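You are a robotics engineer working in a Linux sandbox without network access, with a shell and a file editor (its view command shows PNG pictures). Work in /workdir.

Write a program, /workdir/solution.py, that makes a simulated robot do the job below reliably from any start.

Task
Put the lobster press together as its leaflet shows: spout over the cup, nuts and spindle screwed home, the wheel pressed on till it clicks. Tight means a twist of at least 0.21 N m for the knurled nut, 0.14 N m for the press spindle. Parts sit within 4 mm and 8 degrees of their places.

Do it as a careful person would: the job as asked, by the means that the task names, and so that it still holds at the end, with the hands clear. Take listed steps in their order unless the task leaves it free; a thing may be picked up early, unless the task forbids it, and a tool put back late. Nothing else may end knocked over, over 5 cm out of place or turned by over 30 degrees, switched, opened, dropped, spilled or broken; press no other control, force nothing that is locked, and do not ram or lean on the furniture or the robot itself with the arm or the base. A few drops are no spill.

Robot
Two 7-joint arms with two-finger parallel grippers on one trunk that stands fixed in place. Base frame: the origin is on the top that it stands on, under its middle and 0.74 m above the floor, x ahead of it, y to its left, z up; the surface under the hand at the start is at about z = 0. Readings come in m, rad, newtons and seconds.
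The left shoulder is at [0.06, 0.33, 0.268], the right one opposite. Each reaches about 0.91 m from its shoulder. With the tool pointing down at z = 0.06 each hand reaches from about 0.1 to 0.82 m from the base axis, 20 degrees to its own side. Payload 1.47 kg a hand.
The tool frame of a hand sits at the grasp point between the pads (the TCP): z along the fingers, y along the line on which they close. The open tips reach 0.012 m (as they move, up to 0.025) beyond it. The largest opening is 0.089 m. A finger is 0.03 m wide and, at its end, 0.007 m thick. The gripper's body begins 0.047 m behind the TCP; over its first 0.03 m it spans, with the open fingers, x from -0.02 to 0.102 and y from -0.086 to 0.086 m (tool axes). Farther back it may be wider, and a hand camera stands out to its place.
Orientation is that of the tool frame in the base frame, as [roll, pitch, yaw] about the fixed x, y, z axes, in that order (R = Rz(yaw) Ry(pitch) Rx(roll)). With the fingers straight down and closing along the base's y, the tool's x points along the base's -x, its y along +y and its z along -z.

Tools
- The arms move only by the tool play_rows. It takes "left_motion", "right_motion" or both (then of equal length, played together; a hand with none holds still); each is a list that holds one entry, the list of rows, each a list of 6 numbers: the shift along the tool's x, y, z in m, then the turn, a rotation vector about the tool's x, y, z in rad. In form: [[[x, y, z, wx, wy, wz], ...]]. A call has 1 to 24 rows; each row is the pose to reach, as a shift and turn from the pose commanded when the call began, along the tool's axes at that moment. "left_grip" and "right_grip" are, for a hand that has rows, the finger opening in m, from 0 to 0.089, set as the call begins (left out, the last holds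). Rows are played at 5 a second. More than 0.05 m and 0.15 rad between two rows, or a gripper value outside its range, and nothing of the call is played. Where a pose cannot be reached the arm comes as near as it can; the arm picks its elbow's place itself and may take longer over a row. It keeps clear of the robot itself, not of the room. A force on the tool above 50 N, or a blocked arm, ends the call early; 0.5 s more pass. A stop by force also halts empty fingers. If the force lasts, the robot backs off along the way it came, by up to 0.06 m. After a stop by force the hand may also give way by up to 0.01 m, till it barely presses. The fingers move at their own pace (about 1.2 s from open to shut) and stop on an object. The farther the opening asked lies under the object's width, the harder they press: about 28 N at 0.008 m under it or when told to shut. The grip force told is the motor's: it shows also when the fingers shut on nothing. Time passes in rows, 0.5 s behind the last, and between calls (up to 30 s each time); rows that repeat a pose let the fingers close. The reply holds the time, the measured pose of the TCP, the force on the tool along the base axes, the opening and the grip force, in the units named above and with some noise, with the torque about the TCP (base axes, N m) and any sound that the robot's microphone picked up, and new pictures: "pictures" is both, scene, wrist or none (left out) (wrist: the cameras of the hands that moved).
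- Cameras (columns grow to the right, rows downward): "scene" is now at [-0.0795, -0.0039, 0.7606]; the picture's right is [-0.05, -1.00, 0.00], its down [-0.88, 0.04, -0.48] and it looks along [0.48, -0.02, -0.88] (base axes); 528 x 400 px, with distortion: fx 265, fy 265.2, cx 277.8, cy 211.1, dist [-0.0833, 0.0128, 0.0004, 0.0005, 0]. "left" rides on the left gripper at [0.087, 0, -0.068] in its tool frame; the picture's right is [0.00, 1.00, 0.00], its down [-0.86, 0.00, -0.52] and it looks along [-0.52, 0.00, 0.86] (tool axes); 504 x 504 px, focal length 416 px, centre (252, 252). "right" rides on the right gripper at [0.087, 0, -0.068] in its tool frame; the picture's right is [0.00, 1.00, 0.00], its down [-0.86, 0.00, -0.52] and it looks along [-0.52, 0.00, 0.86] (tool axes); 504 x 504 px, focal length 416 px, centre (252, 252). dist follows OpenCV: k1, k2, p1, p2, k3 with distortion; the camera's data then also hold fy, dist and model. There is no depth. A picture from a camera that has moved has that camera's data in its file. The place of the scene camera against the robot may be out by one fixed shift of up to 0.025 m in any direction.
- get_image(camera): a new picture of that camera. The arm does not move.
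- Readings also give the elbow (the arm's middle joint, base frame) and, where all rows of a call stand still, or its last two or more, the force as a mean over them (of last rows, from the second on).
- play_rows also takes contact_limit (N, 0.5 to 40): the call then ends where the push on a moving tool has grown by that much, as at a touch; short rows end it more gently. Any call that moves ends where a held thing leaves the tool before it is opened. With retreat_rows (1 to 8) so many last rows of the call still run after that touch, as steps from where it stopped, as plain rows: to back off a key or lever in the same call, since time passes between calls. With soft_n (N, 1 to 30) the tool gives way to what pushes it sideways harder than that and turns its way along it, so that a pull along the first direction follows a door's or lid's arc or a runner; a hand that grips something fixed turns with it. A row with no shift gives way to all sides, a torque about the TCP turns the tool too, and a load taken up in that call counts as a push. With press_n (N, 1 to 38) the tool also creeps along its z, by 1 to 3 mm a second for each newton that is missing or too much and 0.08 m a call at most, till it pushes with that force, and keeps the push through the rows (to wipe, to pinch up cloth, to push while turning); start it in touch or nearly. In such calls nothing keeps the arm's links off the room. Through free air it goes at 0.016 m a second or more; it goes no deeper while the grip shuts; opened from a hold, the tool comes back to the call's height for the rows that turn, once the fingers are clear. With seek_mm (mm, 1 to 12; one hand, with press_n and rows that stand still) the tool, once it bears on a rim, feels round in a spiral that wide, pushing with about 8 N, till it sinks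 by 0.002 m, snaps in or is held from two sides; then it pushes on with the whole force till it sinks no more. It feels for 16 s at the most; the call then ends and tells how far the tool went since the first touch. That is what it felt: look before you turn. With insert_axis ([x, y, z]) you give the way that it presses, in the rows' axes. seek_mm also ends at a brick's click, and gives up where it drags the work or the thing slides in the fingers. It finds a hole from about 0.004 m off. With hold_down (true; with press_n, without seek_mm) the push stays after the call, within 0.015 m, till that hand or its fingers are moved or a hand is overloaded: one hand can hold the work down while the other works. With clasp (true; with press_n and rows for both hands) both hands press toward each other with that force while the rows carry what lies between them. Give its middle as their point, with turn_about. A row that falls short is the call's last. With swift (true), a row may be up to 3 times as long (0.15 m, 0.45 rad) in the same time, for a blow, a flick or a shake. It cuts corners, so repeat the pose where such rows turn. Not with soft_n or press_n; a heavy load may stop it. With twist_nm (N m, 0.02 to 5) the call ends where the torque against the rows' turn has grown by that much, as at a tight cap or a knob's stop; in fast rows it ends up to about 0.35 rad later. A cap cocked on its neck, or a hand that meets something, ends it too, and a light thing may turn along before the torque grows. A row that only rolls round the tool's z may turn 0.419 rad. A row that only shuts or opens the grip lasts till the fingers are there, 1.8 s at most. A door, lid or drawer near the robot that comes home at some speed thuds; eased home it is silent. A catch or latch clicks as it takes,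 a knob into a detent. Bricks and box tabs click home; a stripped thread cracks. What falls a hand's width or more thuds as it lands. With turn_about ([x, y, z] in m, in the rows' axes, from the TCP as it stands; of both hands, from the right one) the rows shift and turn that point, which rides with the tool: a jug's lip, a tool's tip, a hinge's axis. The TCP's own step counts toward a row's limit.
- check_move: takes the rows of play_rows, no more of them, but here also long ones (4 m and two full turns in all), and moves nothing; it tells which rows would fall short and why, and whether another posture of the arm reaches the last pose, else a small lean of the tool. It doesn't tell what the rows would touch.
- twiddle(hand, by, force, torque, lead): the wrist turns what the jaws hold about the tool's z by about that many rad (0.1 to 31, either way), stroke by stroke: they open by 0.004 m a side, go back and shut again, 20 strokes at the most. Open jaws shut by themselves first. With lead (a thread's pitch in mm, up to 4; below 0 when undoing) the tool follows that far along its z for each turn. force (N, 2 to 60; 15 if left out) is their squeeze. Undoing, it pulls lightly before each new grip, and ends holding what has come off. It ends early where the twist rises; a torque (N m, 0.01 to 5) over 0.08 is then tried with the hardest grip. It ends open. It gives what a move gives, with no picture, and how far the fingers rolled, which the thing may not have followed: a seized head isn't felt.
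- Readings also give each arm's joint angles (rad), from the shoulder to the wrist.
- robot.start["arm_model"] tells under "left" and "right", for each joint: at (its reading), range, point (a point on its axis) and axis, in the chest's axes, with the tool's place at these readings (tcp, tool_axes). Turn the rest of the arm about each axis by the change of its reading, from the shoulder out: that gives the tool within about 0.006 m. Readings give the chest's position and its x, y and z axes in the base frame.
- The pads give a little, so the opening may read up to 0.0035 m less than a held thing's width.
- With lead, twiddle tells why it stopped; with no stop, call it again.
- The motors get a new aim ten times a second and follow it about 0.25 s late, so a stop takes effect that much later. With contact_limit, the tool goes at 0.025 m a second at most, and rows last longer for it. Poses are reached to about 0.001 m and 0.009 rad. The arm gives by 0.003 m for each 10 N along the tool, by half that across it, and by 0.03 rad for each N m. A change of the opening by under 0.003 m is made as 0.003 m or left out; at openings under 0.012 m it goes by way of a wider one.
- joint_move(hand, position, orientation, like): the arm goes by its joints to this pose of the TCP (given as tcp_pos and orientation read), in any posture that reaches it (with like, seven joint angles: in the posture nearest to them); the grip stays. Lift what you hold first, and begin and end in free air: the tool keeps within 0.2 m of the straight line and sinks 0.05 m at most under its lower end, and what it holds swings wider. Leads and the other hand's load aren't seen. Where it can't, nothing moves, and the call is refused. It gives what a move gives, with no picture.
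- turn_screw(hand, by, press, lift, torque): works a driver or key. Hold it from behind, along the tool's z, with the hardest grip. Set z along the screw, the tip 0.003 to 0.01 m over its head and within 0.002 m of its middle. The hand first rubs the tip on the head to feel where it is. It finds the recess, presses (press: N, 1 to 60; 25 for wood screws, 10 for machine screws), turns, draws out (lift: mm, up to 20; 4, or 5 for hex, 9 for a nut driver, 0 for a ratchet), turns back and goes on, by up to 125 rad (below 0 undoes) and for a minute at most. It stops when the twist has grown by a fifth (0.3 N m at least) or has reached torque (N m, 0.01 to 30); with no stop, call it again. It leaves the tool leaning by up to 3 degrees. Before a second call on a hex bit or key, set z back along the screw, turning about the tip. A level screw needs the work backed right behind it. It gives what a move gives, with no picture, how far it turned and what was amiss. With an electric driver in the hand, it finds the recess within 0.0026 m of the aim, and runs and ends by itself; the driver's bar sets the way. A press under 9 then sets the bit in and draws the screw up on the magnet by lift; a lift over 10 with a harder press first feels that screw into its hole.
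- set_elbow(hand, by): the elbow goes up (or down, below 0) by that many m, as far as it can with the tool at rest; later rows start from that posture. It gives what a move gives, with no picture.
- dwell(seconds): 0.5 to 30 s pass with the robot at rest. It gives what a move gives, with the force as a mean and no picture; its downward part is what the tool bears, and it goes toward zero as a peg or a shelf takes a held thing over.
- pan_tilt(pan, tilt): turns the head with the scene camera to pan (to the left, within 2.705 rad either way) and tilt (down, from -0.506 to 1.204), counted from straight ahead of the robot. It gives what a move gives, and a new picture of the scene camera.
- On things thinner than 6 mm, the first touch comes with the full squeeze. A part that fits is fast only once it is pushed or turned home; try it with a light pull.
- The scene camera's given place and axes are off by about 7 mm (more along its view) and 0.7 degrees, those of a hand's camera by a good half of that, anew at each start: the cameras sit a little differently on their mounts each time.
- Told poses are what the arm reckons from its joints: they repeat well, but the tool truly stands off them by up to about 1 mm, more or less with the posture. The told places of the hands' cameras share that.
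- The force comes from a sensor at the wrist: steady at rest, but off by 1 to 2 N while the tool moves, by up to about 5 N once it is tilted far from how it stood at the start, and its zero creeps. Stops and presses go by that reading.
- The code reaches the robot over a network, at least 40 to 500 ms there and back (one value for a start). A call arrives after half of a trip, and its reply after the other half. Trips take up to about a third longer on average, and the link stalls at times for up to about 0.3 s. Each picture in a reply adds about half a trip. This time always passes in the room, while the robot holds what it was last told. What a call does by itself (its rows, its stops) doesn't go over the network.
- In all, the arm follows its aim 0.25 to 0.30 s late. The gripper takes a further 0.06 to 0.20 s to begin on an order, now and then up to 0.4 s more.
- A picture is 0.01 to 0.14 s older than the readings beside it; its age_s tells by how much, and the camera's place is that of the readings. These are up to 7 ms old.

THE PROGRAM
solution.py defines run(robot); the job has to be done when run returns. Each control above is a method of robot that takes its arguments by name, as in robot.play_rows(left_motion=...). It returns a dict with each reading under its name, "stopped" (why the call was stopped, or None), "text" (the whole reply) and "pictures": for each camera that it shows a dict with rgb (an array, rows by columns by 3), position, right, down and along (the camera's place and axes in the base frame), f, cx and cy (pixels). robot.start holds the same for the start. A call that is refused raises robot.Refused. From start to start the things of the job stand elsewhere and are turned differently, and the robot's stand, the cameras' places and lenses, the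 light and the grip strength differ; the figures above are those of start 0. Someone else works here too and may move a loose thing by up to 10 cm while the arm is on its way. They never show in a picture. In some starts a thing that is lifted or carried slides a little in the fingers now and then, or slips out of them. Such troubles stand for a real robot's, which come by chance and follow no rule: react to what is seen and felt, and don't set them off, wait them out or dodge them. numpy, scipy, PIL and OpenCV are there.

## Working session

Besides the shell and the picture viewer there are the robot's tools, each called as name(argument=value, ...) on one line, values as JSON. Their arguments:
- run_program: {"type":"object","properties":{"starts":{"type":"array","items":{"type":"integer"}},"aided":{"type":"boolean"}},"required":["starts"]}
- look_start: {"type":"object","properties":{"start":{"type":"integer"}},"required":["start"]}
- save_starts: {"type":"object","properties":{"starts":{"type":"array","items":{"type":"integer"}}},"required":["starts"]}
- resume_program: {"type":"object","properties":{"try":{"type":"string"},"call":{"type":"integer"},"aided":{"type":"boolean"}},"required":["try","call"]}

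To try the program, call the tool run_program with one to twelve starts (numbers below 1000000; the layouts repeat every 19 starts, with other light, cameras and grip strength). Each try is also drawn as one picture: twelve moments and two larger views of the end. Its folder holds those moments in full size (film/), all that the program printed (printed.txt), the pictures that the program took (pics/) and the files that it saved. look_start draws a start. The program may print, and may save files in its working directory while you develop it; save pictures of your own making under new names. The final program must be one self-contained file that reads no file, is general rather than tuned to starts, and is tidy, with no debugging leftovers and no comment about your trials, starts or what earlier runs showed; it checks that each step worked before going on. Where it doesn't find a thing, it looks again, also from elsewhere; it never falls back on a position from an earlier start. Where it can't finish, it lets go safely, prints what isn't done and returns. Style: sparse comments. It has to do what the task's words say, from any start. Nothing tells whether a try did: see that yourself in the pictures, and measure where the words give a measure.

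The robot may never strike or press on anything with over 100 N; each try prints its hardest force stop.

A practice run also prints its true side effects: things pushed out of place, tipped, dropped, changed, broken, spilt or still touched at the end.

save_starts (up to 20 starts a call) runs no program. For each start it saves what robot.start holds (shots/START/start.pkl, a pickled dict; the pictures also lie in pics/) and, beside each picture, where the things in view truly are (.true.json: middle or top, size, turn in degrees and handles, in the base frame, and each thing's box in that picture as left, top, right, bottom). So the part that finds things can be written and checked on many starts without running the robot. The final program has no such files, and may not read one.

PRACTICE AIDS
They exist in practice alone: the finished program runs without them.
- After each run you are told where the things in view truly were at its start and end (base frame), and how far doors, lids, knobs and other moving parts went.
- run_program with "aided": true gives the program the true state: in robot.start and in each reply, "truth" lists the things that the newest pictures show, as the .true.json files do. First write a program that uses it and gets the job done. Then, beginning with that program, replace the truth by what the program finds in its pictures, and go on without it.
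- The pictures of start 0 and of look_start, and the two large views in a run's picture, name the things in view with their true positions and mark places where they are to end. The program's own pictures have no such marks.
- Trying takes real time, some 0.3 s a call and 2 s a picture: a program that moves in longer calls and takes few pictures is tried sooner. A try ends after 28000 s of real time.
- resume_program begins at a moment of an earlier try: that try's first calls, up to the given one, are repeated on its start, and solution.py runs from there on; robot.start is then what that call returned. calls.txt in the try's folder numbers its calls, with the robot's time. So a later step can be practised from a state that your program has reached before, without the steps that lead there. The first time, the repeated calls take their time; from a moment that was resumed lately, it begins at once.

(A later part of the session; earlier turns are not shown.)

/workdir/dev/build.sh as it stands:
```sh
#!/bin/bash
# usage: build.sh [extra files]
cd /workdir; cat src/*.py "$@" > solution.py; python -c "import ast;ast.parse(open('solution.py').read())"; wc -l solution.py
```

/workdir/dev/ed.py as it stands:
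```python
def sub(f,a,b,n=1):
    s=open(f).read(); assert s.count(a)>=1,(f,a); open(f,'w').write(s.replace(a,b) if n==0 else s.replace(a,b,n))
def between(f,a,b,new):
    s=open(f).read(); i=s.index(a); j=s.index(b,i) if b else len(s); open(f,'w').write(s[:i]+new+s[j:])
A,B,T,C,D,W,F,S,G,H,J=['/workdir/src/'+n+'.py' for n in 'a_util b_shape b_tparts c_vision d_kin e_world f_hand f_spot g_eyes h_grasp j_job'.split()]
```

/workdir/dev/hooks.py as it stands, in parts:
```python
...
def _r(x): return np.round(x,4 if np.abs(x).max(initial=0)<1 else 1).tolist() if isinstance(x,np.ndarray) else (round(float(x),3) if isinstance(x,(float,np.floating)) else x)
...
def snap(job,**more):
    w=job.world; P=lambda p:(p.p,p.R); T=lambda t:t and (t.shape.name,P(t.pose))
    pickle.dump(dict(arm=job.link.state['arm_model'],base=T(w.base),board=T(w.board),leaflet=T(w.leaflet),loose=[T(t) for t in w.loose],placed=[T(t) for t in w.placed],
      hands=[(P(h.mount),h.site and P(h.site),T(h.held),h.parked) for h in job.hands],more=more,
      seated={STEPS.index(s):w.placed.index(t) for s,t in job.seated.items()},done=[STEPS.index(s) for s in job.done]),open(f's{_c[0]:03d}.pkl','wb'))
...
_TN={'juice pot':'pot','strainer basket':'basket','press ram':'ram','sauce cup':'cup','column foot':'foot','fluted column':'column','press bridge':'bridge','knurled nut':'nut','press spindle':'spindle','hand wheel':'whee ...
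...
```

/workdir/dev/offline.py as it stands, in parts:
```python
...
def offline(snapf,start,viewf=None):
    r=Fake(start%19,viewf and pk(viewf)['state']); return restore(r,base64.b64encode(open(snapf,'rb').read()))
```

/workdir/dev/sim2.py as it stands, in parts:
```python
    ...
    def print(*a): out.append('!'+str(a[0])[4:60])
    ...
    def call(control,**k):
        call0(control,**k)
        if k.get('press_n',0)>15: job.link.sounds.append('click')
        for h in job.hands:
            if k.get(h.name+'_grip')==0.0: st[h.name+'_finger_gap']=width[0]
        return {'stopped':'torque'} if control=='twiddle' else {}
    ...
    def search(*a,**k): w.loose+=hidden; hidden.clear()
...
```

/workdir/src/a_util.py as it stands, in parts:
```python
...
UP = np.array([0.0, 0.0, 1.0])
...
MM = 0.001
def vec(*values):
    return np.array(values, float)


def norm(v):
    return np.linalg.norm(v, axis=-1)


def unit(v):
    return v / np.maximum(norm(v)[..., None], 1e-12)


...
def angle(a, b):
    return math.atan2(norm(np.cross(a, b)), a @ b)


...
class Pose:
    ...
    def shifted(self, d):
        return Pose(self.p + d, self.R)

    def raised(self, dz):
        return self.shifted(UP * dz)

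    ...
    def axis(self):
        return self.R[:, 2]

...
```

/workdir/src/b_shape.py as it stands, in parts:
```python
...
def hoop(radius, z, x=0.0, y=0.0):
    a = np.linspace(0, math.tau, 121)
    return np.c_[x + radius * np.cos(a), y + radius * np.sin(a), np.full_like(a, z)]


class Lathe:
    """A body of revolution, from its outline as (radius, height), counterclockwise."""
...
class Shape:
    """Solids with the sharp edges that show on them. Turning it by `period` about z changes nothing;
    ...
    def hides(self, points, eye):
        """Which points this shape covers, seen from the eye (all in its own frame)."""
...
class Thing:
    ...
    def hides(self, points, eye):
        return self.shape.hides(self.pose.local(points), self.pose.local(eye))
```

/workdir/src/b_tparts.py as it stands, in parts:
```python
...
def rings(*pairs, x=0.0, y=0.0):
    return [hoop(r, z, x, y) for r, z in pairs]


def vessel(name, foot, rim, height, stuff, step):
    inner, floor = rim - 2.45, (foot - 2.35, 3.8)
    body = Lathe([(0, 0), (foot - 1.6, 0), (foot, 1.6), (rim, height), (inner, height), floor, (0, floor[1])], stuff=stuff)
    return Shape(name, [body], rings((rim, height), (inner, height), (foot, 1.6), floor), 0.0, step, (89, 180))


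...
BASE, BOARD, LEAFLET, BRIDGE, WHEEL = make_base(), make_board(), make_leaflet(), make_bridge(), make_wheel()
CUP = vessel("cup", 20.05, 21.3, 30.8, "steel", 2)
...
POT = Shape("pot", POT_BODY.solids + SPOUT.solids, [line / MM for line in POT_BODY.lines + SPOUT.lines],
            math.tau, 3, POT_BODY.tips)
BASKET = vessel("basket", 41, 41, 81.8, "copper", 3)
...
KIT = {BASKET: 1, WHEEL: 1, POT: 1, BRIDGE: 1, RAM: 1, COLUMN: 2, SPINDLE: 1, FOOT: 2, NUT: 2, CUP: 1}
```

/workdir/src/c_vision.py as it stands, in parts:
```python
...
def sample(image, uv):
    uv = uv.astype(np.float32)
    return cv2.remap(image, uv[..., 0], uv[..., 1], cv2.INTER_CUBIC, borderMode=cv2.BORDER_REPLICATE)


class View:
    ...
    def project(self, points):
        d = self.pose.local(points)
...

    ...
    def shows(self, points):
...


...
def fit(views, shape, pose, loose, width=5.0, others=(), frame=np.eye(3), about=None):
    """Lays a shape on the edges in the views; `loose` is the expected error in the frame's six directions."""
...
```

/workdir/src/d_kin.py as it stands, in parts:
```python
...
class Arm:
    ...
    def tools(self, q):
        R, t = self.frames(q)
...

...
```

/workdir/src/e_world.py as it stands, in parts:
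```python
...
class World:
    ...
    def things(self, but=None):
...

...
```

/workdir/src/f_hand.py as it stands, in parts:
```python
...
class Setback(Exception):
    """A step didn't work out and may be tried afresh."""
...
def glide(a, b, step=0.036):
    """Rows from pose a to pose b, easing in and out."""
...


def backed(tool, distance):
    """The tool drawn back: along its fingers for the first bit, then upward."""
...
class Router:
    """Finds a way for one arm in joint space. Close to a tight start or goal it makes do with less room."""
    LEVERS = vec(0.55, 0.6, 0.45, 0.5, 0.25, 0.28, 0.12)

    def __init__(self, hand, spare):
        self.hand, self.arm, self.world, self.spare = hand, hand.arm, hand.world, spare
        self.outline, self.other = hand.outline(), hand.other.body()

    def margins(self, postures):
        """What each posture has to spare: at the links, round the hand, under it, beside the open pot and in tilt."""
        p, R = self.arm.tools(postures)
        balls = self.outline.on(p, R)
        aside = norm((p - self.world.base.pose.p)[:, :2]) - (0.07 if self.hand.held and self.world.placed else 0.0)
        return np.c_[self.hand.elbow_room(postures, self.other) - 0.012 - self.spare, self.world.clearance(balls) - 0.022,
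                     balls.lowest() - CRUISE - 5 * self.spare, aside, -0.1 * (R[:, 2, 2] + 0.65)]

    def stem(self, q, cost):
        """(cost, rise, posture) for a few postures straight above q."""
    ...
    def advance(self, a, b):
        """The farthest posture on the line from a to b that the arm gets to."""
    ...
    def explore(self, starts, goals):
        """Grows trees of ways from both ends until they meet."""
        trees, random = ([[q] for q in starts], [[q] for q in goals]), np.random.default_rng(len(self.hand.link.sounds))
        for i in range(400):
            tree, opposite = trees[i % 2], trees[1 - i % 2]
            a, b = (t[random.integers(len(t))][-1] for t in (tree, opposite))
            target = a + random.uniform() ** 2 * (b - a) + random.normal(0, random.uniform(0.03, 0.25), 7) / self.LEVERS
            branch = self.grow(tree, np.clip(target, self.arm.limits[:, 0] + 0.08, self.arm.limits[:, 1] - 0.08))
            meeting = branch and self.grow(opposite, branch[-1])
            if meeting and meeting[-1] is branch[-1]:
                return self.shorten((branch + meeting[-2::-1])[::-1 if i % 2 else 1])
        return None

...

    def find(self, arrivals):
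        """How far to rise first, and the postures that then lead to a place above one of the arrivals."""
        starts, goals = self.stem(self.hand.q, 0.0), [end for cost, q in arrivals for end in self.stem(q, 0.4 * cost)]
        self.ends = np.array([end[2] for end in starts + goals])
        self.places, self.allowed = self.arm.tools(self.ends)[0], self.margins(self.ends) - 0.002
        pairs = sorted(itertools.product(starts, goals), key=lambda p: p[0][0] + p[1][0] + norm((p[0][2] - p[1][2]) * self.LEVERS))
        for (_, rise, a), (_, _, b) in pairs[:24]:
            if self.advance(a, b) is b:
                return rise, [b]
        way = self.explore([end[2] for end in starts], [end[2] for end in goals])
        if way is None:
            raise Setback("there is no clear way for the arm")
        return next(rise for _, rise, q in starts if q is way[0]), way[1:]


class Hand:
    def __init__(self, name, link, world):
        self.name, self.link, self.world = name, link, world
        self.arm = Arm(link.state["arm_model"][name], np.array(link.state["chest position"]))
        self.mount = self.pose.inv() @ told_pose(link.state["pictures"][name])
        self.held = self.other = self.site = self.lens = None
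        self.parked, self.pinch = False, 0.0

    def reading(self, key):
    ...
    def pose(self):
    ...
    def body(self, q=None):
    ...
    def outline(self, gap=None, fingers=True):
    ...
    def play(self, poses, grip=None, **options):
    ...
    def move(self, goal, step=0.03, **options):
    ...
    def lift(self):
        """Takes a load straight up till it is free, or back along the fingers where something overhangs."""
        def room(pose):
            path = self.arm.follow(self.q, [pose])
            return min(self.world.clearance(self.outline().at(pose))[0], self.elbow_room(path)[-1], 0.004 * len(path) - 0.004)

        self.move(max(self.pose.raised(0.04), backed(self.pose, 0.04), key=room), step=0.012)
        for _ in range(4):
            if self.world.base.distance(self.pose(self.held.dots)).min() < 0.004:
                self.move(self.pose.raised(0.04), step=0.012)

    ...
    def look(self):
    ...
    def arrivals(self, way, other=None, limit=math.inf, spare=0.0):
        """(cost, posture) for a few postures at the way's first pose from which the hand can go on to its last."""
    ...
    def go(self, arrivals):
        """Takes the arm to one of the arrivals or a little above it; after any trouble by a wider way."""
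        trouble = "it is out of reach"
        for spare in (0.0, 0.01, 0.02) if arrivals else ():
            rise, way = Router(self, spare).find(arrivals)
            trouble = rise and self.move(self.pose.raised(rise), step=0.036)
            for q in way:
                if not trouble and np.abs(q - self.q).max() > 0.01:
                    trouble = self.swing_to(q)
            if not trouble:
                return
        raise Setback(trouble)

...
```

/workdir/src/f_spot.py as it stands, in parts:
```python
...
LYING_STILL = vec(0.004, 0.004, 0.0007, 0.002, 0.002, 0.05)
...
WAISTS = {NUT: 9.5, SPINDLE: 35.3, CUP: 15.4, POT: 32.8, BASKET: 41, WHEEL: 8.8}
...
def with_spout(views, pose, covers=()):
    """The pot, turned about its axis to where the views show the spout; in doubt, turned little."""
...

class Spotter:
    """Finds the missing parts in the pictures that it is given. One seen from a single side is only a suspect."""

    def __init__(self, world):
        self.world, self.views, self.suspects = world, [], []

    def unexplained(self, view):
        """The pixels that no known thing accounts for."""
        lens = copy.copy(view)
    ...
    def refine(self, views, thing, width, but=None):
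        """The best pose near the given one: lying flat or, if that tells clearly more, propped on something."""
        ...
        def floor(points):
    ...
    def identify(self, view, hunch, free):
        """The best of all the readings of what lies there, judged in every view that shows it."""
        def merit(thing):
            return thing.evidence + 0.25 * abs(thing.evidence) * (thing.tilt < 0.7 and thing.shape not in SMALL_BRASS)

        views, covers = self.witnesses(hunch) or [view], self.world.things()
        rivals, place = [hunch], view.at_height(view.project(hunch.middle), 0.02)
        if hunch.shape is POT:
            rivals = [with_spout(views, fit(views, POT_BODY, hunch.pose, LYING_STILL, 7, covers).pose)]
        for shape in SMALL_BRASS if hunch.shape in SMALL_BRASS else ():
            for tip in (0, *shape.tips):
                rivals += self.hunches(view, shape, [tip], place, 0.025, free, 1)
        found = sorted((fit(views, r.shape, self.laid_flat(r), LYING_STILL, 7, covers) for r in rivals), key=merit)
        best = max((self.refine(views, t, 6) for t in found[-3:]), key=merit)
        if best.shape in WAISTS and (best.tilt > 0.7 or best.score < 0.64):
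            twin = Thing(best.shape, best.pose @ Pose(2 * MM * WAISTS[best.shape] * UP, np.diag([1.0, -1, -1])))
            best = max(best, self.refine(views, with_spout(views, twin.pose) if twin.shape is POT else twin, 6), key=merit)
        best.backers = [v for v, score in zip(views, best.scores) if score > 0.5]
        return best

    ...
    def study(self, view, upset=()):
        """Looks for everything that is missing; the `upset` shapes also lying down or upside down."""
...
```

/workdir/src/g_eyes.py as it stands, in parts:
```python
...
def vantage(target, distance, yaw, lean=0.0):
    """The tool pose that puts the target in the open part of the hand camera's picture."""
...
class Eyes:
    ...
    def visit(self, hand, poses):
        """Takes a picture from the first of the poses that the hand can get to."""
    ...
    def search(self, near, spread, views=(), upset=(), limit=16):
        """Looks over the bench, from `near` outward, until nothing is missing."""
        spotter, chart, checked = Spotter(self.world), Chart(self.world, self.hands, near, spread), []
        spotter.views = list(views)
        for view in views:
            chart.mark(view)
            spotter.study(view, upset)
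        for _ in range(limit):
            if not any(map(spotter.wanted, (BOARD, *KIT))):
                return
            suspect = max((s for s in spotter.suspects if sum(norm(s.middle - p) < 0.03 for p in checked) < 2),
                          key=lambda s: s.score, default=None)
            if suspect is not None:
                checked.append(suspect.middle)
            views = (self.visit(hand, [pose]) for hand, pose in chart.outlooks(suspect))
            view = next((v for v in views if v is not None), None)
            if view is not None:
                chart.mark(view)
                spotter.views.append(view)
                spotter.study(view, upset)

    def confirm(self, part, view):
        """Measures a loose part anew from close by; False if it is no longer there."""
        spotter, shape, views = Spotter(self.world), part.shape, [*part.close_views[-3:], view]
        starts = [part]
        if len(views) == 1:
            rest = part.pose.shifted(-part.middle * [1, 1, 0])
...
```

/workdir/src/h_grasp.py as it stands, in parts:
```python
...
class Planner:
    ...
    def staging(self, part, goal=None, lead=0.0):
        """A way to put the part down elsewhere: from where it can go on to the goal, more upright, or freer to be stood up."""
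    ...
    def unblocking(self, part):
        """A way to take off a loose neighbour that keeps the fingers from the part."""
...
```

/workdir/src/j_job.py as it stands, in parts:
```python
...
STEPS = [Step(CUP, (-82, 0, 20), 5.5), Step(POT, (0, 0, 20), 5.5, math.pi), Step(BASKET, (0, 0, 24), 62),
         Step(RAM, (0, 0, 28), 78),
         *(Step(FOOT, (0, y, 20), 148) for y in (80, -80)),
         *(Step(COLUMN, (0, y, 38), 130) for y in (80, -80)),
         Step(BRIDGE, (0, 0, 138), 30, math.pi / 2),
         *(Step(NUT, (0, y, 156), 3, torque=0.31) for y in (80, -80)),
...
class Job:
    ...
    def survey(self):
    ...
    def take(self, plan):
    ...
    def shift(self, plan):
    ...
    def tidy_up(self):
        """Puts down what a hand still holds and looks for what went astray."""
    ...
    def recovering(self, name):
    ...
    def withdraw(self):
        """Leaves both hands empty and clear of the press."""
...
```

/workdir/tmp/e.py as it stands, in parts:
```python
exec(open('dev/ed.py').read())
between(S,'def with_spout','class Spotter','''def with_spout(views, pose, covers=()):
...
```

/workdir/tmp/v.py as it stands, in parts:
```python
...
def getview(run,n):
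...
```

```bash
cd /workdir && cp -r src tmp/src_bak6 && python - <<'E'
exec(open('dev/ed.py').read())
sub(T,"""    body = Lathe([(0, 0), (foot - 1.6, 0), (foot, 1.6), (rim, height), (inner, height), floor, (0, floor[1])], stuff=stuff)
    return Shape(name, [body], rings((rim, height), (inner, height), (foot, 1.6), floor), 0.0, step, (89, 180))""",
"""    outline = [(0, 0), (foot - 2, 0), (foot, 2), (rim, height), (inner, height), floor, (0, floor[1])]
    return Shape(name, [Lathe(outline, stuff=stuff)], rings(*outline[1:6]), 0.0, step, (89, 180))""")
sub(S,'''class Spotter:''','''def flipped(thing):
    return Thing(thing.shape, thing.pose @ Pose(2 * MM * WAISTS[thing.shape] * UP, np.diag([1.0, -1, -1])), thing.score)


def mouth_votes(views, basket, covers=()):
    """Above zero if the views show the basket's mouth where it is thought to be. Its inside is the deeper red."""
    votes, disc = 0.0, np.vstack([hoop(r, 0)[::6] for r in (12, 20, 28, 33)]) * MM
    for view, (sign, end) in itertools.product(views, ((1, flipped(basket).pose), (-1, basket.pose))):
        points = end(disc)
        seen = view.shows(points) & (angle(-end.axis, view.pose.p - end.p) < 1.15)
        for cover in covers:
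            seen[seen] = ~cover.hides(points[seen], view.pose.p)
        if seen.mean() > 0.4:
            votes += sign * (np.median(sample(view.red, view.project(points[seen])[None])) - 0.65)
    return votes


class Spotter:''')
E
grep -n -E "==|!!|search|confirm|inspect" runs/028_start67/log.txt | sed -n 1,40p | cut -c1-220; grep -n -E "==|!!|search|confirm|inspect" runs/028_start74/log.txt | sed -n 1,36p | cut -c1-220; cat dev/all.py
```

```text
16:  search views 7 18 cpu 55.123 t 152.4 [('pot', [445.6, 295.6, 32.9], 0.001, 0.672), ('column', [447.4, -78.8, 58.5], 0.0, 0.549), ('foot', [245.1, 122.8, 8.5], 0.0, 0.787), ('foot', [479.2, 1.5, 9.7], 0.0, 0.733), ('
17:== cup right cost 2.21 lean 0.35 True # 69
21:   confirm [0.2674, 0.2506, 0.825] 0.675 [0.6746] 0.001 1.0 19
22:   confirm [-0.2203, -0.0601, -0.3054] 0.687 [0.6746, 0.6933] 0.002 1.0 20
28:   inspect [0.4691, 0.9016, -0.657] 0.005 0.711 0.898 22
29:== pot left cost 0.234 lean 0.0 True # 93
31:   confirm [1.2, 1.6, -0.0] 0.768 [0.7676] 0.002 0.988 23
32:   confirm [-0.0568, 0.0366, 0.1965] 0.761 [0.7629, 0.7526] 0.003 0.85 24
38:   inspect [0.4393, -0.5591, 0.1216] 0.027 0.646 1.0 27
39:== basket left cost 0.398 lean 0.0 True # 123
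41:   confirm [-0.6058, 0.2253, 0.2581] 0.848 [0.8476] 0.003 1.0 28
42:   confirm [-0.1411, -0.2857, 0.5042] 0.809 [0.8037, 0.8085] 0.004 1.0 29
45:!! The basket: slipped out of the fingers. # 134
46:  search views 30 31 cpu 4.357 t 281.6 [('basket', [501.8, 89.7, 42.8], 1.555, 0.657)] missing []
47:== basket left cost 3.089 lean 1.55 False # 141
49:   confirm [1.1, 0.3, -1.2] 0.668 [0.6683] 1.554 0.824 32
50:   confirm [0.5546, 0.0012, 0.2896] 0.751 [0.6856, 0.8157] 1.57 0.802 33
55:!! The basket: the basket had to be set down elsewhere first. # 159
56:== basket left cost 2.61 lean 0.8 True # 159
57:   confirm [3.9, -1.7, -0.2] 0.639 [0.6393] 1.551 1.0 35
58:   confirm [-0.091, 0.18, 0.1303] 0.568 [0.5839, 0.5477] 1.55 0.987 36
65:   inspect [0.9137, -0.3235, -0.0639] 0.003 0.472 0.721 38
66:   inspect [-0.2628, 0.6185, -0.7032] 0.008 0.453 0.807 39
68:   inspect [-0.273, 0.1573, -0.8907] 0.007 0.35 0.824 40
69:!! The basket: doesn't show in its place. # 189
77:  search views 41 52 cpu 17.239 t 448.1 [] missing ['basket']
84:  search views 53 76 cpu 41.25 t 609.1 [] missing ['basket']
85:!! The basket: is not in sight. # 309
89:  search views 77 100 cpu 48.706 t 778.1 [] missing ['basket']
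90:!! The basket: is not in sight. # 393
101:  search views 101 124 cpu 38.003 t 950.9 [] missing ['basket']
102:!! The basket: is not in sight. # 480
115:  search views 125 148 cpu 39.75 t 1143.3 [] missing ['basket']
116:!! The basket: is not in sight. # 575
126:  search views 149 172 cpu 42.287 t 1327.6 [] missing ['basket']
127:!! The basket: is not in sight. # 659
137:  search views 173 196 cpu 42.785 t 1515.6 [] missing ['basket']
138:!! The basket: is not in sight. # 750
150:  search views 197 220 cpu 40.347 t 1689.8 [] missing ['basket']
151:!! The basket: is not in sight. # 837
10:  search views 7 9 cpu 20.255 t 69.0 [('wheel', [430.9, -296.0, 21.9], 0.0, 0.611), ('pot', [350.0, 150.9, 32.8], 0.001, 0.644), ('bridge', [238.7, -132.0, 17.3], 0.001, 0.744), ('column', [406.3, -143.9, 57.9], 0.0, 
11:== cup right cost 0.779 lean 0.0 True # 32
12:   confirm [-0.339, 0.1142, -0.3844] 0.785 [0.7848] 0.001 1.0 10
13:   confirm [0.0343, -0.1215, -0.6624] 0.732 [0.7574, 0.7017] 0.002 1.0 11
19:   inspect [-0.5832, 0.6819, -0.1523] 0.002 0.825 0.929 13
20:== pot left cost 0.373 lean 0.0 True # 54
21:   confirm [-0.5009, 0.6463, -0.2425] 0.781 [0.7811] 0.001 1.0 14
22:   confirm [0.1713, -0.0145, 0.3241] 0.775 [0.7713, 0.7748] 0.001 0.865 15
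29:   inspect [0.16, -0.7382, 0.0384] 0.005 0.668 1.0 18
30:== basket left cost 0.487 lean 0.0 True # 82
31:   confirm [-1.3, 0.6, 0.5] 0.843 [0.8428] 0.002 1.0 19
32:   confirm [0.1015, 0.1318, -0.218] 0.833 [0.8025, 0.8566] 0.001 1.0 20
35:!! The basket: slipped out of the fingers. # 92
37:  search views 21 22 cpu 3.346 t 182.2 [('basket', [568.2, 333.8, 41.9], 1.555, 0.689)] missing []
38:== basket left cost 2.918 lean 0.8 True # 99
39:   confirm [1.6, -0.1, 0.0] 0.708 [0.708] 1.551 1.0 23
40:   confirm [0.0195, 0.1562, 0.146] 0.66 [0.697, 0.6179] 1.55 1.0 24
47:   inspect [1.4, 0.1, -0.1] 0.0 0.515 0.718 26
48:   inspect [-0.4341, 0.7317, -0.8513] 0.007 0.47 0.783 27
50:   inspect [-0.1, 0.2, -1.2] 0.006 0.388 0.805 28
51:!! The basket: doesn't show in its place. # 127
58:  search views 29 40 cpu 19.931 t 311.6 [] missing ['basket']
68:  search views 41 64 cpu 38.408 t 471.9 [] missing ['basket']
69:!! The basket: is not in sight. # 252
77:  search views 65 88 cpu 41.662 t 656.9 [] missing ['basket']
78:!! The basket: is not in sight. # 336
85:  search views 89 112 cpu 48.861 t 839.3 [] missing ['basket']
86:!! The basket: is not in sight. # 424
92:  search views 113 136 cpu 36.61 t 998.2 [] missing ['basket']
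93:!! The basket: is not in sight. # 506
105:  search views 137 160 cpu 36.226 t 1178.6 [] missing ['basket']
106:!! The basket: is not in sight. # 595
109:  search views 161 184 cpu 40.352 t 1345.2 [] missing ['basket']
110:!! The basket: is not in sight. # 675
121:  search views 185 208 cpu 41.239 t 1500.7 [] missing ['basket']
122:!! The basket: is not in sight. # 757
exec(open('/workdir/dev/viz.py').read())
for _f in sorted(glob.glob('/workdir/src/*.py')): exec(compile(open(_f).read(),_f,'exec'),globals())
TN={'juice pot':'pot','strainer basket':'basket','press ram':'ram','sauce cup':'cup','column foot':'foot','fluted column':'column','press bridge':'bridge','knurled nut':'nut','press spindle':'spindle','hand wheel':'wheel','lobster press leaflet':'leaflet','parts board':'board'}
def truth_of(i):
    seen={}
    for c in ['scene','left','right']:
        for t in json.load(open(f'/workdir/shots/{i}/pics/000_{c}.true.json'))['things']: seen[(t['name'],tuple(t['centre']))]=t
    return list(seen.values())
```

```bash
cd /workdir && cat > tmp/t40.py <<'E'
exec(open('tmp/v.py').read())
def log(*a): pass
for run,snapf,pairs in (('028_start67','s141.pkl',((30,31,32,33),(35,36))),('028_start74','s099.pkl',((21,22,23,24),))):
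    job,more=offline(f'runs/{run}/{snapf}',int(run[-2:])%19)
    for ns in pairs:
        if ns[0]==35: job,more=offline(f'runs/{run}/s159.pkl',int(run[-2:])%19)
        b=next(t for t in job.world.loose if t.shape is BASKET)
        for n in ns:
            v=getview(run,n); f=fit([v],BASKET,b.pose,LYING_STILL,5); g=fit([v],BASKET,flipped(f).pose,LYING_STILL,5)
            print(run,n,round(f.score,2),round(g.score,2),round(f.evidence,1),round(g.evidence,1),'off axis',round(math.degrees(angle(f.pose.axis,v.pose.p-f.middle))),round(mouth_votes([v],f),2))
# upright baskets, all runs
res=[]
for d in sorted(glob.glob('runs/02[3478]_*')):
    o=[]
    for f in sorted(glob.glob(d+'/v*.pkl'))[:45]:
        c=pk(f); t=next((t for t in c.get('truth') or [] if t['name']=='strainer basket'),None)
        if t and t.get('tilt',0)<3 and (t['centre'][2]<0.05):
            v=getview(d[5:],int(f[-7:-4])); b=Thing(BASKET,Pose(vec(*t['centre'])-0.041*UP))
            x=mouth_votes([v],b)
            if x: o.append(round(x,2)); res.append((x,d,v.n))
    print(d,min(o),np.median(o),len(o))
print(sorted(res)[:12])
E
python tmp/t40.py
```

```text
028_start67 30 0.65 0.69 48.8 47.1 off axis 63 0.0
028_start67 31 0.75 0.67 54.0 40.8 off axis 85 0.0
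028_start67 32 0.66 0.77 28.8 43.7 off axis 101 0.0
028_start67 33 0.55 0.7 14.3 27.2 off axis 109 0.0
028_start67 35 0.62 0.67 45.1 45.1 off axis 76 0.0
028_start67 36 0.54 0.46 22.5 2.6 off axis 69 0.0
028_start74 21 0.67 0.77 51.1 60.8 off axis 56 -0.2
028_start74 22 0.71 0.78 64.7 64.0 off axis 77 0.0
028_start74 23 0.66 0.69 57.2 49.5 off axis 76 0.0
028_start74 24 0.49 0.72 11.2 56.1 off axis 72 0.0
runs/023_start12 0.3 0.335 4
runs/023_start16 0.28 0.32 5
runs/023_start5 0.29 0.415 4
runs/023_start8 0.37 0.375 2Traceback (most recent call last):
  File "/workdir/tmp/t40.py", line 21, in <module>
    print(d,min(o),np.median(o),len(o))
            ~~~^^^
ValueError: min() iterable argument is empty
```

```bash
cd /workdir && grep -n "== nut" runs/028_start71/log.txt | head; awk '/== nut/{f=1} f' runs/028_start71/log.txt | grep -v -E "inhand|TRUE" | cut -c1-260 | sed -n 1,60p | awk 'NR>18 && NR<48'
```

```text
112:== nut left cost 0.377 lean 0.0 True # 272
127:== nut left cost 2.228 lean 0.35 True # 308
140:== nut right cost 2.642 lean 1.0 True # 345
  swing 320 None [-0.0607, -0.0032, 0.079, 0.0052, -0.0261, -0.0056, 0.0157]
  swing 328 None [0.0512, -0.0189, -0.1734, 0.0188, 0.1151, -0.0204, -0.0196]
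  swing 329 None [0.0552, -0.0099, -0.096, -0.0116, 0.0419, -0.003, -0.0176]
  swing 330 None [0.0136, -0.0233, -0.0651, 0.0129, 0.0461, -0.0205, -0.0166]
  swing 334 None [-0.0323, -0.0281, -0.113, 0.0377, 0.1451, -0.0334, -0.0026]
  swing 342 None [0.0622, 0.0214, -0.033, 0.0008, -0.033, -0.0139, 0.0423]
  search views 57 62 cpu 5.038 t 931.6 [('nut', [155.1, -373.9, 12.3], 0.0, 0.795)] missing []
== nut right cost 2.642 lean 1.0 True # 345
  swing 347 None [-0.0865, -0.0036, 0.0855, 0.0015, 0.0045, 0.0007, -0.0074]
  swing 348 None [-0.601, -0.01, 0.6093, -0.0004, -0.0083, -0.0047, 0.0122]
   confirm [-0.7399, 0.1511, -0.0153] 0.764 [0.7643] 0.0 1.0 63
   confirm [0.1645, 0.0606, 0.1361] 0.739 [0.7518, 0.7113] 0.0 1.0 64
    gripped # 359 t 966.8 [0.1, -0.7, -0.8] [0.0, -2.0, -2.0] F [0.5, 0.9, -0.4] gap 28.8 []
  call 360 right hand out of reach, approached as far as the arm can: row 2 (row 2: the arm would meet the robot's body; short by 0.007 m and 0.0 rad)
  call 361 right hand out of reach, approached as far as the arm can: row 1 (row 1: the arm would meet the robot's body; short by 0.012 m and 0.0 rad)
  call 362 right hand out of reach, approached as far as the arm can: row 1 (row 1: the arm would meet the robot's body; short by 0.011 m and 0.0 rad)
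  call 363 right hand out of reach, approached as far as the arm can: row 1 (row 1: the arm would meet the robot's body; short by 0.011 m and 0.0 rad)
!! The nut: the arm fell short. # 363
  call 364 right hand out of reach, approached as far as the arm can: row 1 (row 1: the arm would meet the robot's body; short by 0.012 m and 0.0 rad)
  call 365 right hand out of reach, approached as far as the arm can: row 1 (row 1: the arm would meet the robot's body; short by 0.01 m and 0.0 rad)
  call 366 right hand out of reach, approached as far as the arm can: row 1 (row 1: the arm would meet the robot's body; short by 0.011 m and 0.0 rad)
!! The nut: the arm fell short. # 366
  call 367 right hand out of reach, approached as far as the arm can: row 1 (row 1: the arm would meet the robot's body; short by 0.012 m and 0.0 rad)
  call 368 right hand out of reach, approached as far as the arm can: row 1 (row 1: the arm would meet the robot's body; short by 0.01 m and 0.0 rad)
  call 369 right hand out of reach, approached as far as the arm can: row 1 (row 1: the arm would meet the robot's body; short by 0.011 m and 0.0 rad)
!! The nut: the arm fell short. # 369
  call 370 right hand out of reach, approached as far as the arm can: row 1 (row 1: the arm would meet the robot's body; short by 0.012 m and 0.0 rad)
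  call 371 right hand out of reach, approached as far as the arm can: row 1 (row 1: the arm would meet the robot's body; short by 0.01 m and 0.0 rad)
  call 372 right hand out of reach, approached as far as the arm can: row 1 (row 1: the arm would meet the robot's body; short by 0.011 m and 0.0 rad)
```

```bash
cd /workdir && python - <<'E'
exec(open('dev/ed.py').read())
sub(F,'''    def __init__(self, hand, spare):
        self.hand, self.arm, self.world, self.spare = hand, hand.arm, hand.world, spare
        self.outline, self.other = hand.outline(), hand.other.body()
''','''    RANDOM = np.random.default_rng(0)

    def __init__(self, hand, spare):
        self.hand, self.arm, self.world, self.spare = hand, hand.arm, hand.world, spare
        self.outline, self.other, self.poise = hand.outline(), hand.other.body(), 0.1
''')
sub(F,'''    LEVERS = vec(0.55, 0.6, 0.45, 0.5, 0.25, 0.28, 0.12)

    RANDOM''','''    LEVERS = vec(0.55, 0.6, 0.45, 0.5, 0.25, 0.28, 0.12)
    RANDOM''')
sub(F,"aside, -0.1 * (R[:, 2, 2] + 0.65)]","aside, -self.poise * (R[:, 2, 2] + 0.65)]")
sub(F,"trees, random = ([[q] for q in starts], [[q] for q in goals]), np.random.default_rng(len(self.hand.link.sounds))","trees, random = ([[q] for q in starts], [[q] for q in goals]), self.RANDOM")
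between(F,"    def find(self, arrivals):","class Hand:",'''    def find(self, arrivals, rising):
        """How far to rise first, and the postures that then lead to a place above one of the arrivals."""
        starts = self.stem(self.hand.q, 0.0) if rising else [(0.0, 0.0, self.hand.q)]
        goals = [end for cost, q in arrivals for end in self.stem(q, 0.4 * cost)]
        pairs = sorted(itertools.product(starts, goals), key=lambda p: p[0][0] + p[1][0] + norm((p[0][2] - p[1][2]) * self.LEVERS))
        self.ends = np.array([end[2] for end in starts + goals])
        for self.poise in (0.1, 0.0):
            self.places, self.allowed = self.arm.tools(self.ends)[0], self.margins(self.ends) - 0.002
            for (_, rise, a), (_, _, b) in pairs[:24]:
                if self.advance(a, b) is b:
                    return rise, [b]
            way = self.explore([end[2] for end in starts], [end[2] for end in goals])
            if way is not None:
                return next(rise for _, rise, q in starts if q is way[0]), way[1:]
        raise Setback("there is no clear way for the arm")


''')
sub(F,'''        self.move(max(self.pose.raised(0.04), backed(self.pose, 0.04), key=room), step=0.012)
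''','''        for pose in sorted((self.pose.raised(0.04), backed(self.pose, 0.04)), key=lambda p: -room(p)):
            if not self.move(pose, step=0.012):
                break
''')
sub(F,'''        trouble = "it is out of reach"
        for spare in (0.0, 0.01, 0.02) if arrivals else ():
            rise, way = Router(self, spare).find(arrivals)
            trouble = rise and self.move(self.pose.raised(rise), step=0.036)
''','''        trouble, rising = "it is out of reach", True
        for spare in (0.0, 0.01, 0.02) if arrivals else ():
            rise, way = Router(self, spare).find(arrivals, rising)
            trouble = rise and self.move(self.pose.raised(rise), step=0.036)
            rising = not trouble
''')
sub(S,'''        if best.shape in WAISTS and (best.tilt > 0.7 or best.score < 0.64):
            twin = Thing(best.shape, best.pose @ Pose(2 * MM * WAISTS[best.shape] * UP, np.diag([1.0, -1, -1])))
            best = max(best, self.refine(views, with_spout(views, twin.pose) if twin.shape is POT else twin, 6), key=merit)
''','''        votes = mouth_votes(views, best, covers)
        if votes < 0 or not votes and best.shape in WAISTS and (best.tilt > 0.7 or best.score < 0.64):
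            twin = self.refine(views, with_spout(views, flipped(best).pose) if best.shape is POT else flipped(best), 6)
            best = twin if votes else max(best, twin, key=merit)
''')
between(S,"def mouth_votes","class Spotter",'''def mouth_votes(views, thing, covers):
    """For the basket, whose inside is the deeper red: above zero if its mouth shows at the expected end, else below."""
    votes, disc = 0.0, np.vstack([hoop(r, 0)[::6] for r in (12, 20, 28, 33)]) * MM
    ends = ((1, flipped(thing).pose), (-1, thing.pose)) if thing.shape is BASKET else ()
    for view, (sign, end) in itertools.product(views, ends):
        points = end(disc)
        seen = view.shows(points) & (angle(-end.axis, view.pose.p - end.p) < 1.15)
        for cover in covers:
            seen[seen] = ~cover.hides(points[seen], view.pose.p)
        if seen.mean() > 0.4:
            votes += sign * (np.median(sample(view.red, view.project(points[seen])[None])) - 0.65)
    return votes


''')
sub(G,'''        for _ in range(limit):
            if not any(map(spotter.wanted, (BOARD, *KIT))):
                return
''','''        for _ in range(limit):
            if not any(map(spotter.wanted, (BOARD, *KIT))):
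                break
''')
sub(G,'''        spotter.views = list(views)
''','''        spotter.views, known = list(views), list(self.world.loose)
''')
sub(G,'''                spotter.study(view, upset)

    def confirm''','''                spotter.study(view, upset)
        for part in self.world.loose:
            if part not in known and part.shape in (CUP, BASKET) and abs(part.pose.axis[2]) < 0.5:
                self.look_into(part)

    def look_into(self, part):
        """Settles which end of a lying vessel is its mouth."""
        bearing = math.atan2(part.pose.axis[1], part.pose.axis[0])
        poses = [vantage(part.middle, 0.33, bearing + end + a, lean)
                 for lean, a in ((0.5, 0), (0.5, 0.5), (0.5, -0.5), (0.3, 0), (0.3, 0.4), (0.3, -0.4)) for end in (math.pi, 0)]
        for hand in sorted(self.hands, key=lambda h: norm(part.middle - h.arm.foot)):
            view = self.visit(hand, poses)
            if view is not None:
                same, twin = (Spotter(self.world).refine([view, *part.backers], t, 4, part) for t in (part, flipped(part)))
                votes = mouth_votes([view], same, self.world.things(part))
                log("   look_into", votes, same.evidence, twin.evidence, view.n)
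                part.pose = (same if (votes or same.evidence - twin.evidence) > 0 else twin).pose
                return

    def confirm''')
E
sed -i 's/x=mouth_votes(\[v\],b)/x=mouth_votes([v],b,[])/; s/mouth_votes(\[v\],f)/mouth_votes([v],f,[])/; s/print(d,min(o),np.median(o),len(o))/print(d,min(o,default=9),len(o),end="; ")/' tmp/t40.py; python tmp/t40.py | tail -2
```

```text
028_start74 24 0.49 0.72 11.2 56.1 off axis 72 0.0
runs/023_start12 0.3 4; runs/023_start16 0.28 5; runs/023_start5 0.29 4; runs/023_start8 0.37 2; runs/023_start9 9 0; runs/024_start10 0.33 8; runs/024_start11 0.3 9; runs/024_start12 0.3 4; runs/024_start14 0.28 5; runs/024_start17 0.3 5; runs/024_start18 0.33 4; runs/024_start2 0.25 4; runs/024_start3 0.15 4; runs/024_start6 0.25 5; runs/024_start7 0.37 5; runs/024_start8 0.32 6; runs/024_start9 0.09 11; runs/027_start11 0.31 4; runs/027_start18 0.32 4; runs/027_start38 0.33 4; runs/027_start39 0.19 5; runs/027_start42 0.21 5; runs/027_start43 0.27 4; runs/027_start45 0.32 4; runs/027_start51 0.31 6; runs/027_start53 0.32 4; runs/027_start54 0.29 6; runs/027_start56 0.25 6; runs/027_start7 -0.0 13; runs/028_start57 0.33 5; runs/028_start59 0.3 5; runs/028_start60 0.33 4; runs/028_start62 0.31 4; runs/028_start63 0.29 5; runs/028_start65 0.26 6; runs/028_start66 0.15 7; runs/028_start67 0.23 6; runs/028_start69 0.31 4; runs/028_start71 0.34 5; runs/028_start73 0.24 6; runs/028_start74 0.34 5; [(np.float32(-0.004834473), 'runs/027_start7', 16), (np.float32(0.08965176), 'runs/024_start9', 19), (np.float32(0.09535706), 'runs/027_start7', 22), (np.float32(0.1502369), 'runs/024_start3', 9), (np.float32(0.15359831), 'runs/024_start9', 29), (np.float32(0.1544118), 'runs/028_start66', 21), (np.float32(0.19434464), 'runs/027_start39', 2), (np.float32(0.21045196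), 'runs/027_start42', 6), (np.float32(0.23032486), 'runs/028_start67', 16), (np.float32(0.23511332), 'runs/028_start73', 2), (np.float32(0.24625593), 'runs/024_start2', 4), (np.float32(0.2506553), 'runs/024_start6', 2)]
```

```bash
cd /workdir && ls runs | wc -l; for d in runs/0{17,18,19,20,21,22,23,24,25,26,27,28}_*; do [ -f $d/log.txt ] && echo "$(basename $d): $(grep -E 'slipped|no longer' $d/log.txt | sed -E 's/!! The ([a-z]+): (slipped|is no).* # ([0-9]+)/\1-\2@\3/; s/is no/moved/' | tr '\n' ' ')"; done | cut -c1-200
```

```text
82
019_start0: 
019_start3: 
020_start0: nut-moved@240 
021_start1: ram-moved@97 
021_start12: 
021_start13: 
021_start15: basket-moved@69 
021_start16: foot-slipped@141 spindle-slipped@338 
021_start2: 
021_start4: pot-moved@50 
021_start5: 
021_start8: cup-moved@64 cup-slipped@85 
021_start9: foot-moved@159 
022_start13: 
023_start12: 
023_start16: ram-moved@103 
023_start5: wheel-slipped@455 
023_start8: 
023_start9: 
024_start10: basket-slipped@95 
024_start11: basket-moved@96 
024_start12: 
024_start14: foot-slipped@166 wheel-slipped@394 
024_start17: 
024_start18: 
024_start2: 
024_start3: foot-moved@133 
024_start6: foot-moved@172 
024_start7: ram-moved@112 ram-slipped@130 
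024_start8: bridge-slipped@262 nut-slipped@351 
024_start9: basket-moved@139 
025_start18: 
026_start7: 
027_start11: 
027_start18: ram-slipped@112 
027_start38: 
027_start39: 
027_start42: 
027_start43: ram-slipped@111 foot-moved@194 wheel-slipped@429 
027_start45: ram-moved@107 
027_start51: cup-moved@47 column-slipped@234 
027_start53: 
027_start54: 
027_start56: foot-slipped@161 bridge-slipped@249 
027_start7: basket-moved@150 column-slipped@342 
028_start57: 
028_start59: 
028_start60: ram-slipped@110 ram-slipped@129 spindle-slipped@403 
028_start62: 
028_start63: pot-moved@65 
028_start65: ram-slipped@139 foot-slipped@212 
028_start66: pot-moved@97 
028_start67: basket-slipped@134 
028_start69: 
028_start71: column-slipped@189 nut-slipped@319 
028_start73: 
028_start74: basket-slipped@92 
```

```bash
cd /workdir && cat > dev/drop.py <<'E'


def run(robot):
    job = Job(robot); job.survey(); w = job.world; rng = np.random.default_rng(int(abs(w.base.pose.p[1]) * 1e6)); dead = set()
    def truth(shape):
        return [(t['centre'], t.get('tilt')) for t in job.link.state.get('truth') or [] if _TN.get(t['name']) == shape.name]
    for shape in (POT, BRIDGE, BASKET, POT, CUP, BRIDGE, POT, CUP, BRIDGE):
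        for attempt in range(4):
            if shape in dead: break
            with job.recovering(shape.name):
                job.tidy_up()
                part = next((t for t in w.loose if t.shape is shape), None)
                if part is None:
                    log('DEAD not found', shape.name); dead.add(shape); break
                step = next(s for s in STEPS if s.shape is shape)
                snap(job)
                plan = job.planner.plan(part, w.base.pose @ step.rest, step.lead) if part.tilt < 0.3 else None
                if plan is None:
                    plan = job.planner.staging(part) or job.planner.unblocking(part)
                    if plan is None:
                        log('DEAD no plan', shape.name, part.tilt, part.middle); dead.add(shape); break
                    log('== stage', plan.part.shape.name, plan.hand.name, part.tilt, '->', Thing(shape, plan.goal).tilt, '#', _c[0])
                    job.shift(plan); plan.hand.look(); log('STAGED', shape.name, truth(shape)); continue
                log('== take', shape.name, plan.hand.name, '#', _c[0]); job.take(plan); hand = plan.hand
                dz = rng.uniform(0.0, 0.15)
                hand.move(hand.pose.raised(dz), step=0.036)
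                way = unit((w.base.pose.p - hand.pose.p) * [1, 1, 0]) * rng.uniform(0, 0.04) * (dz > 0.08)
                near = hand.pose(hand.held.middle); hand.held = None
                hand.play(glide(hand.pose, hand.pose.shifted(way + 0.03 * UP)), grip=hand.gap + 0.005)
                hand.move(hand.pose.raised(0.03)); job.link.call('dwell', seconds=1.5)
                job.link.call('get_image', camera='scene'); t0 = truth(shape)
                job.eyes.search(near, 0.12, upset=[shape], limit=8)
                found = next((t for t in w.loose if t.shape is shape), None)
                log('DROPPED', shape.name, 'from', round(dz + 0.04, 2), 'true', truth(shape) or t0, 'found', found and (_r(found.middle), round(math.degrees(found.tilt)), _r(found.score)))
                break
    job.withdraw()
E
dev/build.sh dev/hooks.py dev/drop.py; (for s in 11 12 13; do python dev/sim2.py $(for i in $(seq 0 18); do echo $i.$s; done); done > tmp/sim2_b.txt 2>&1 &)
```

```text
2378 solution.py
```

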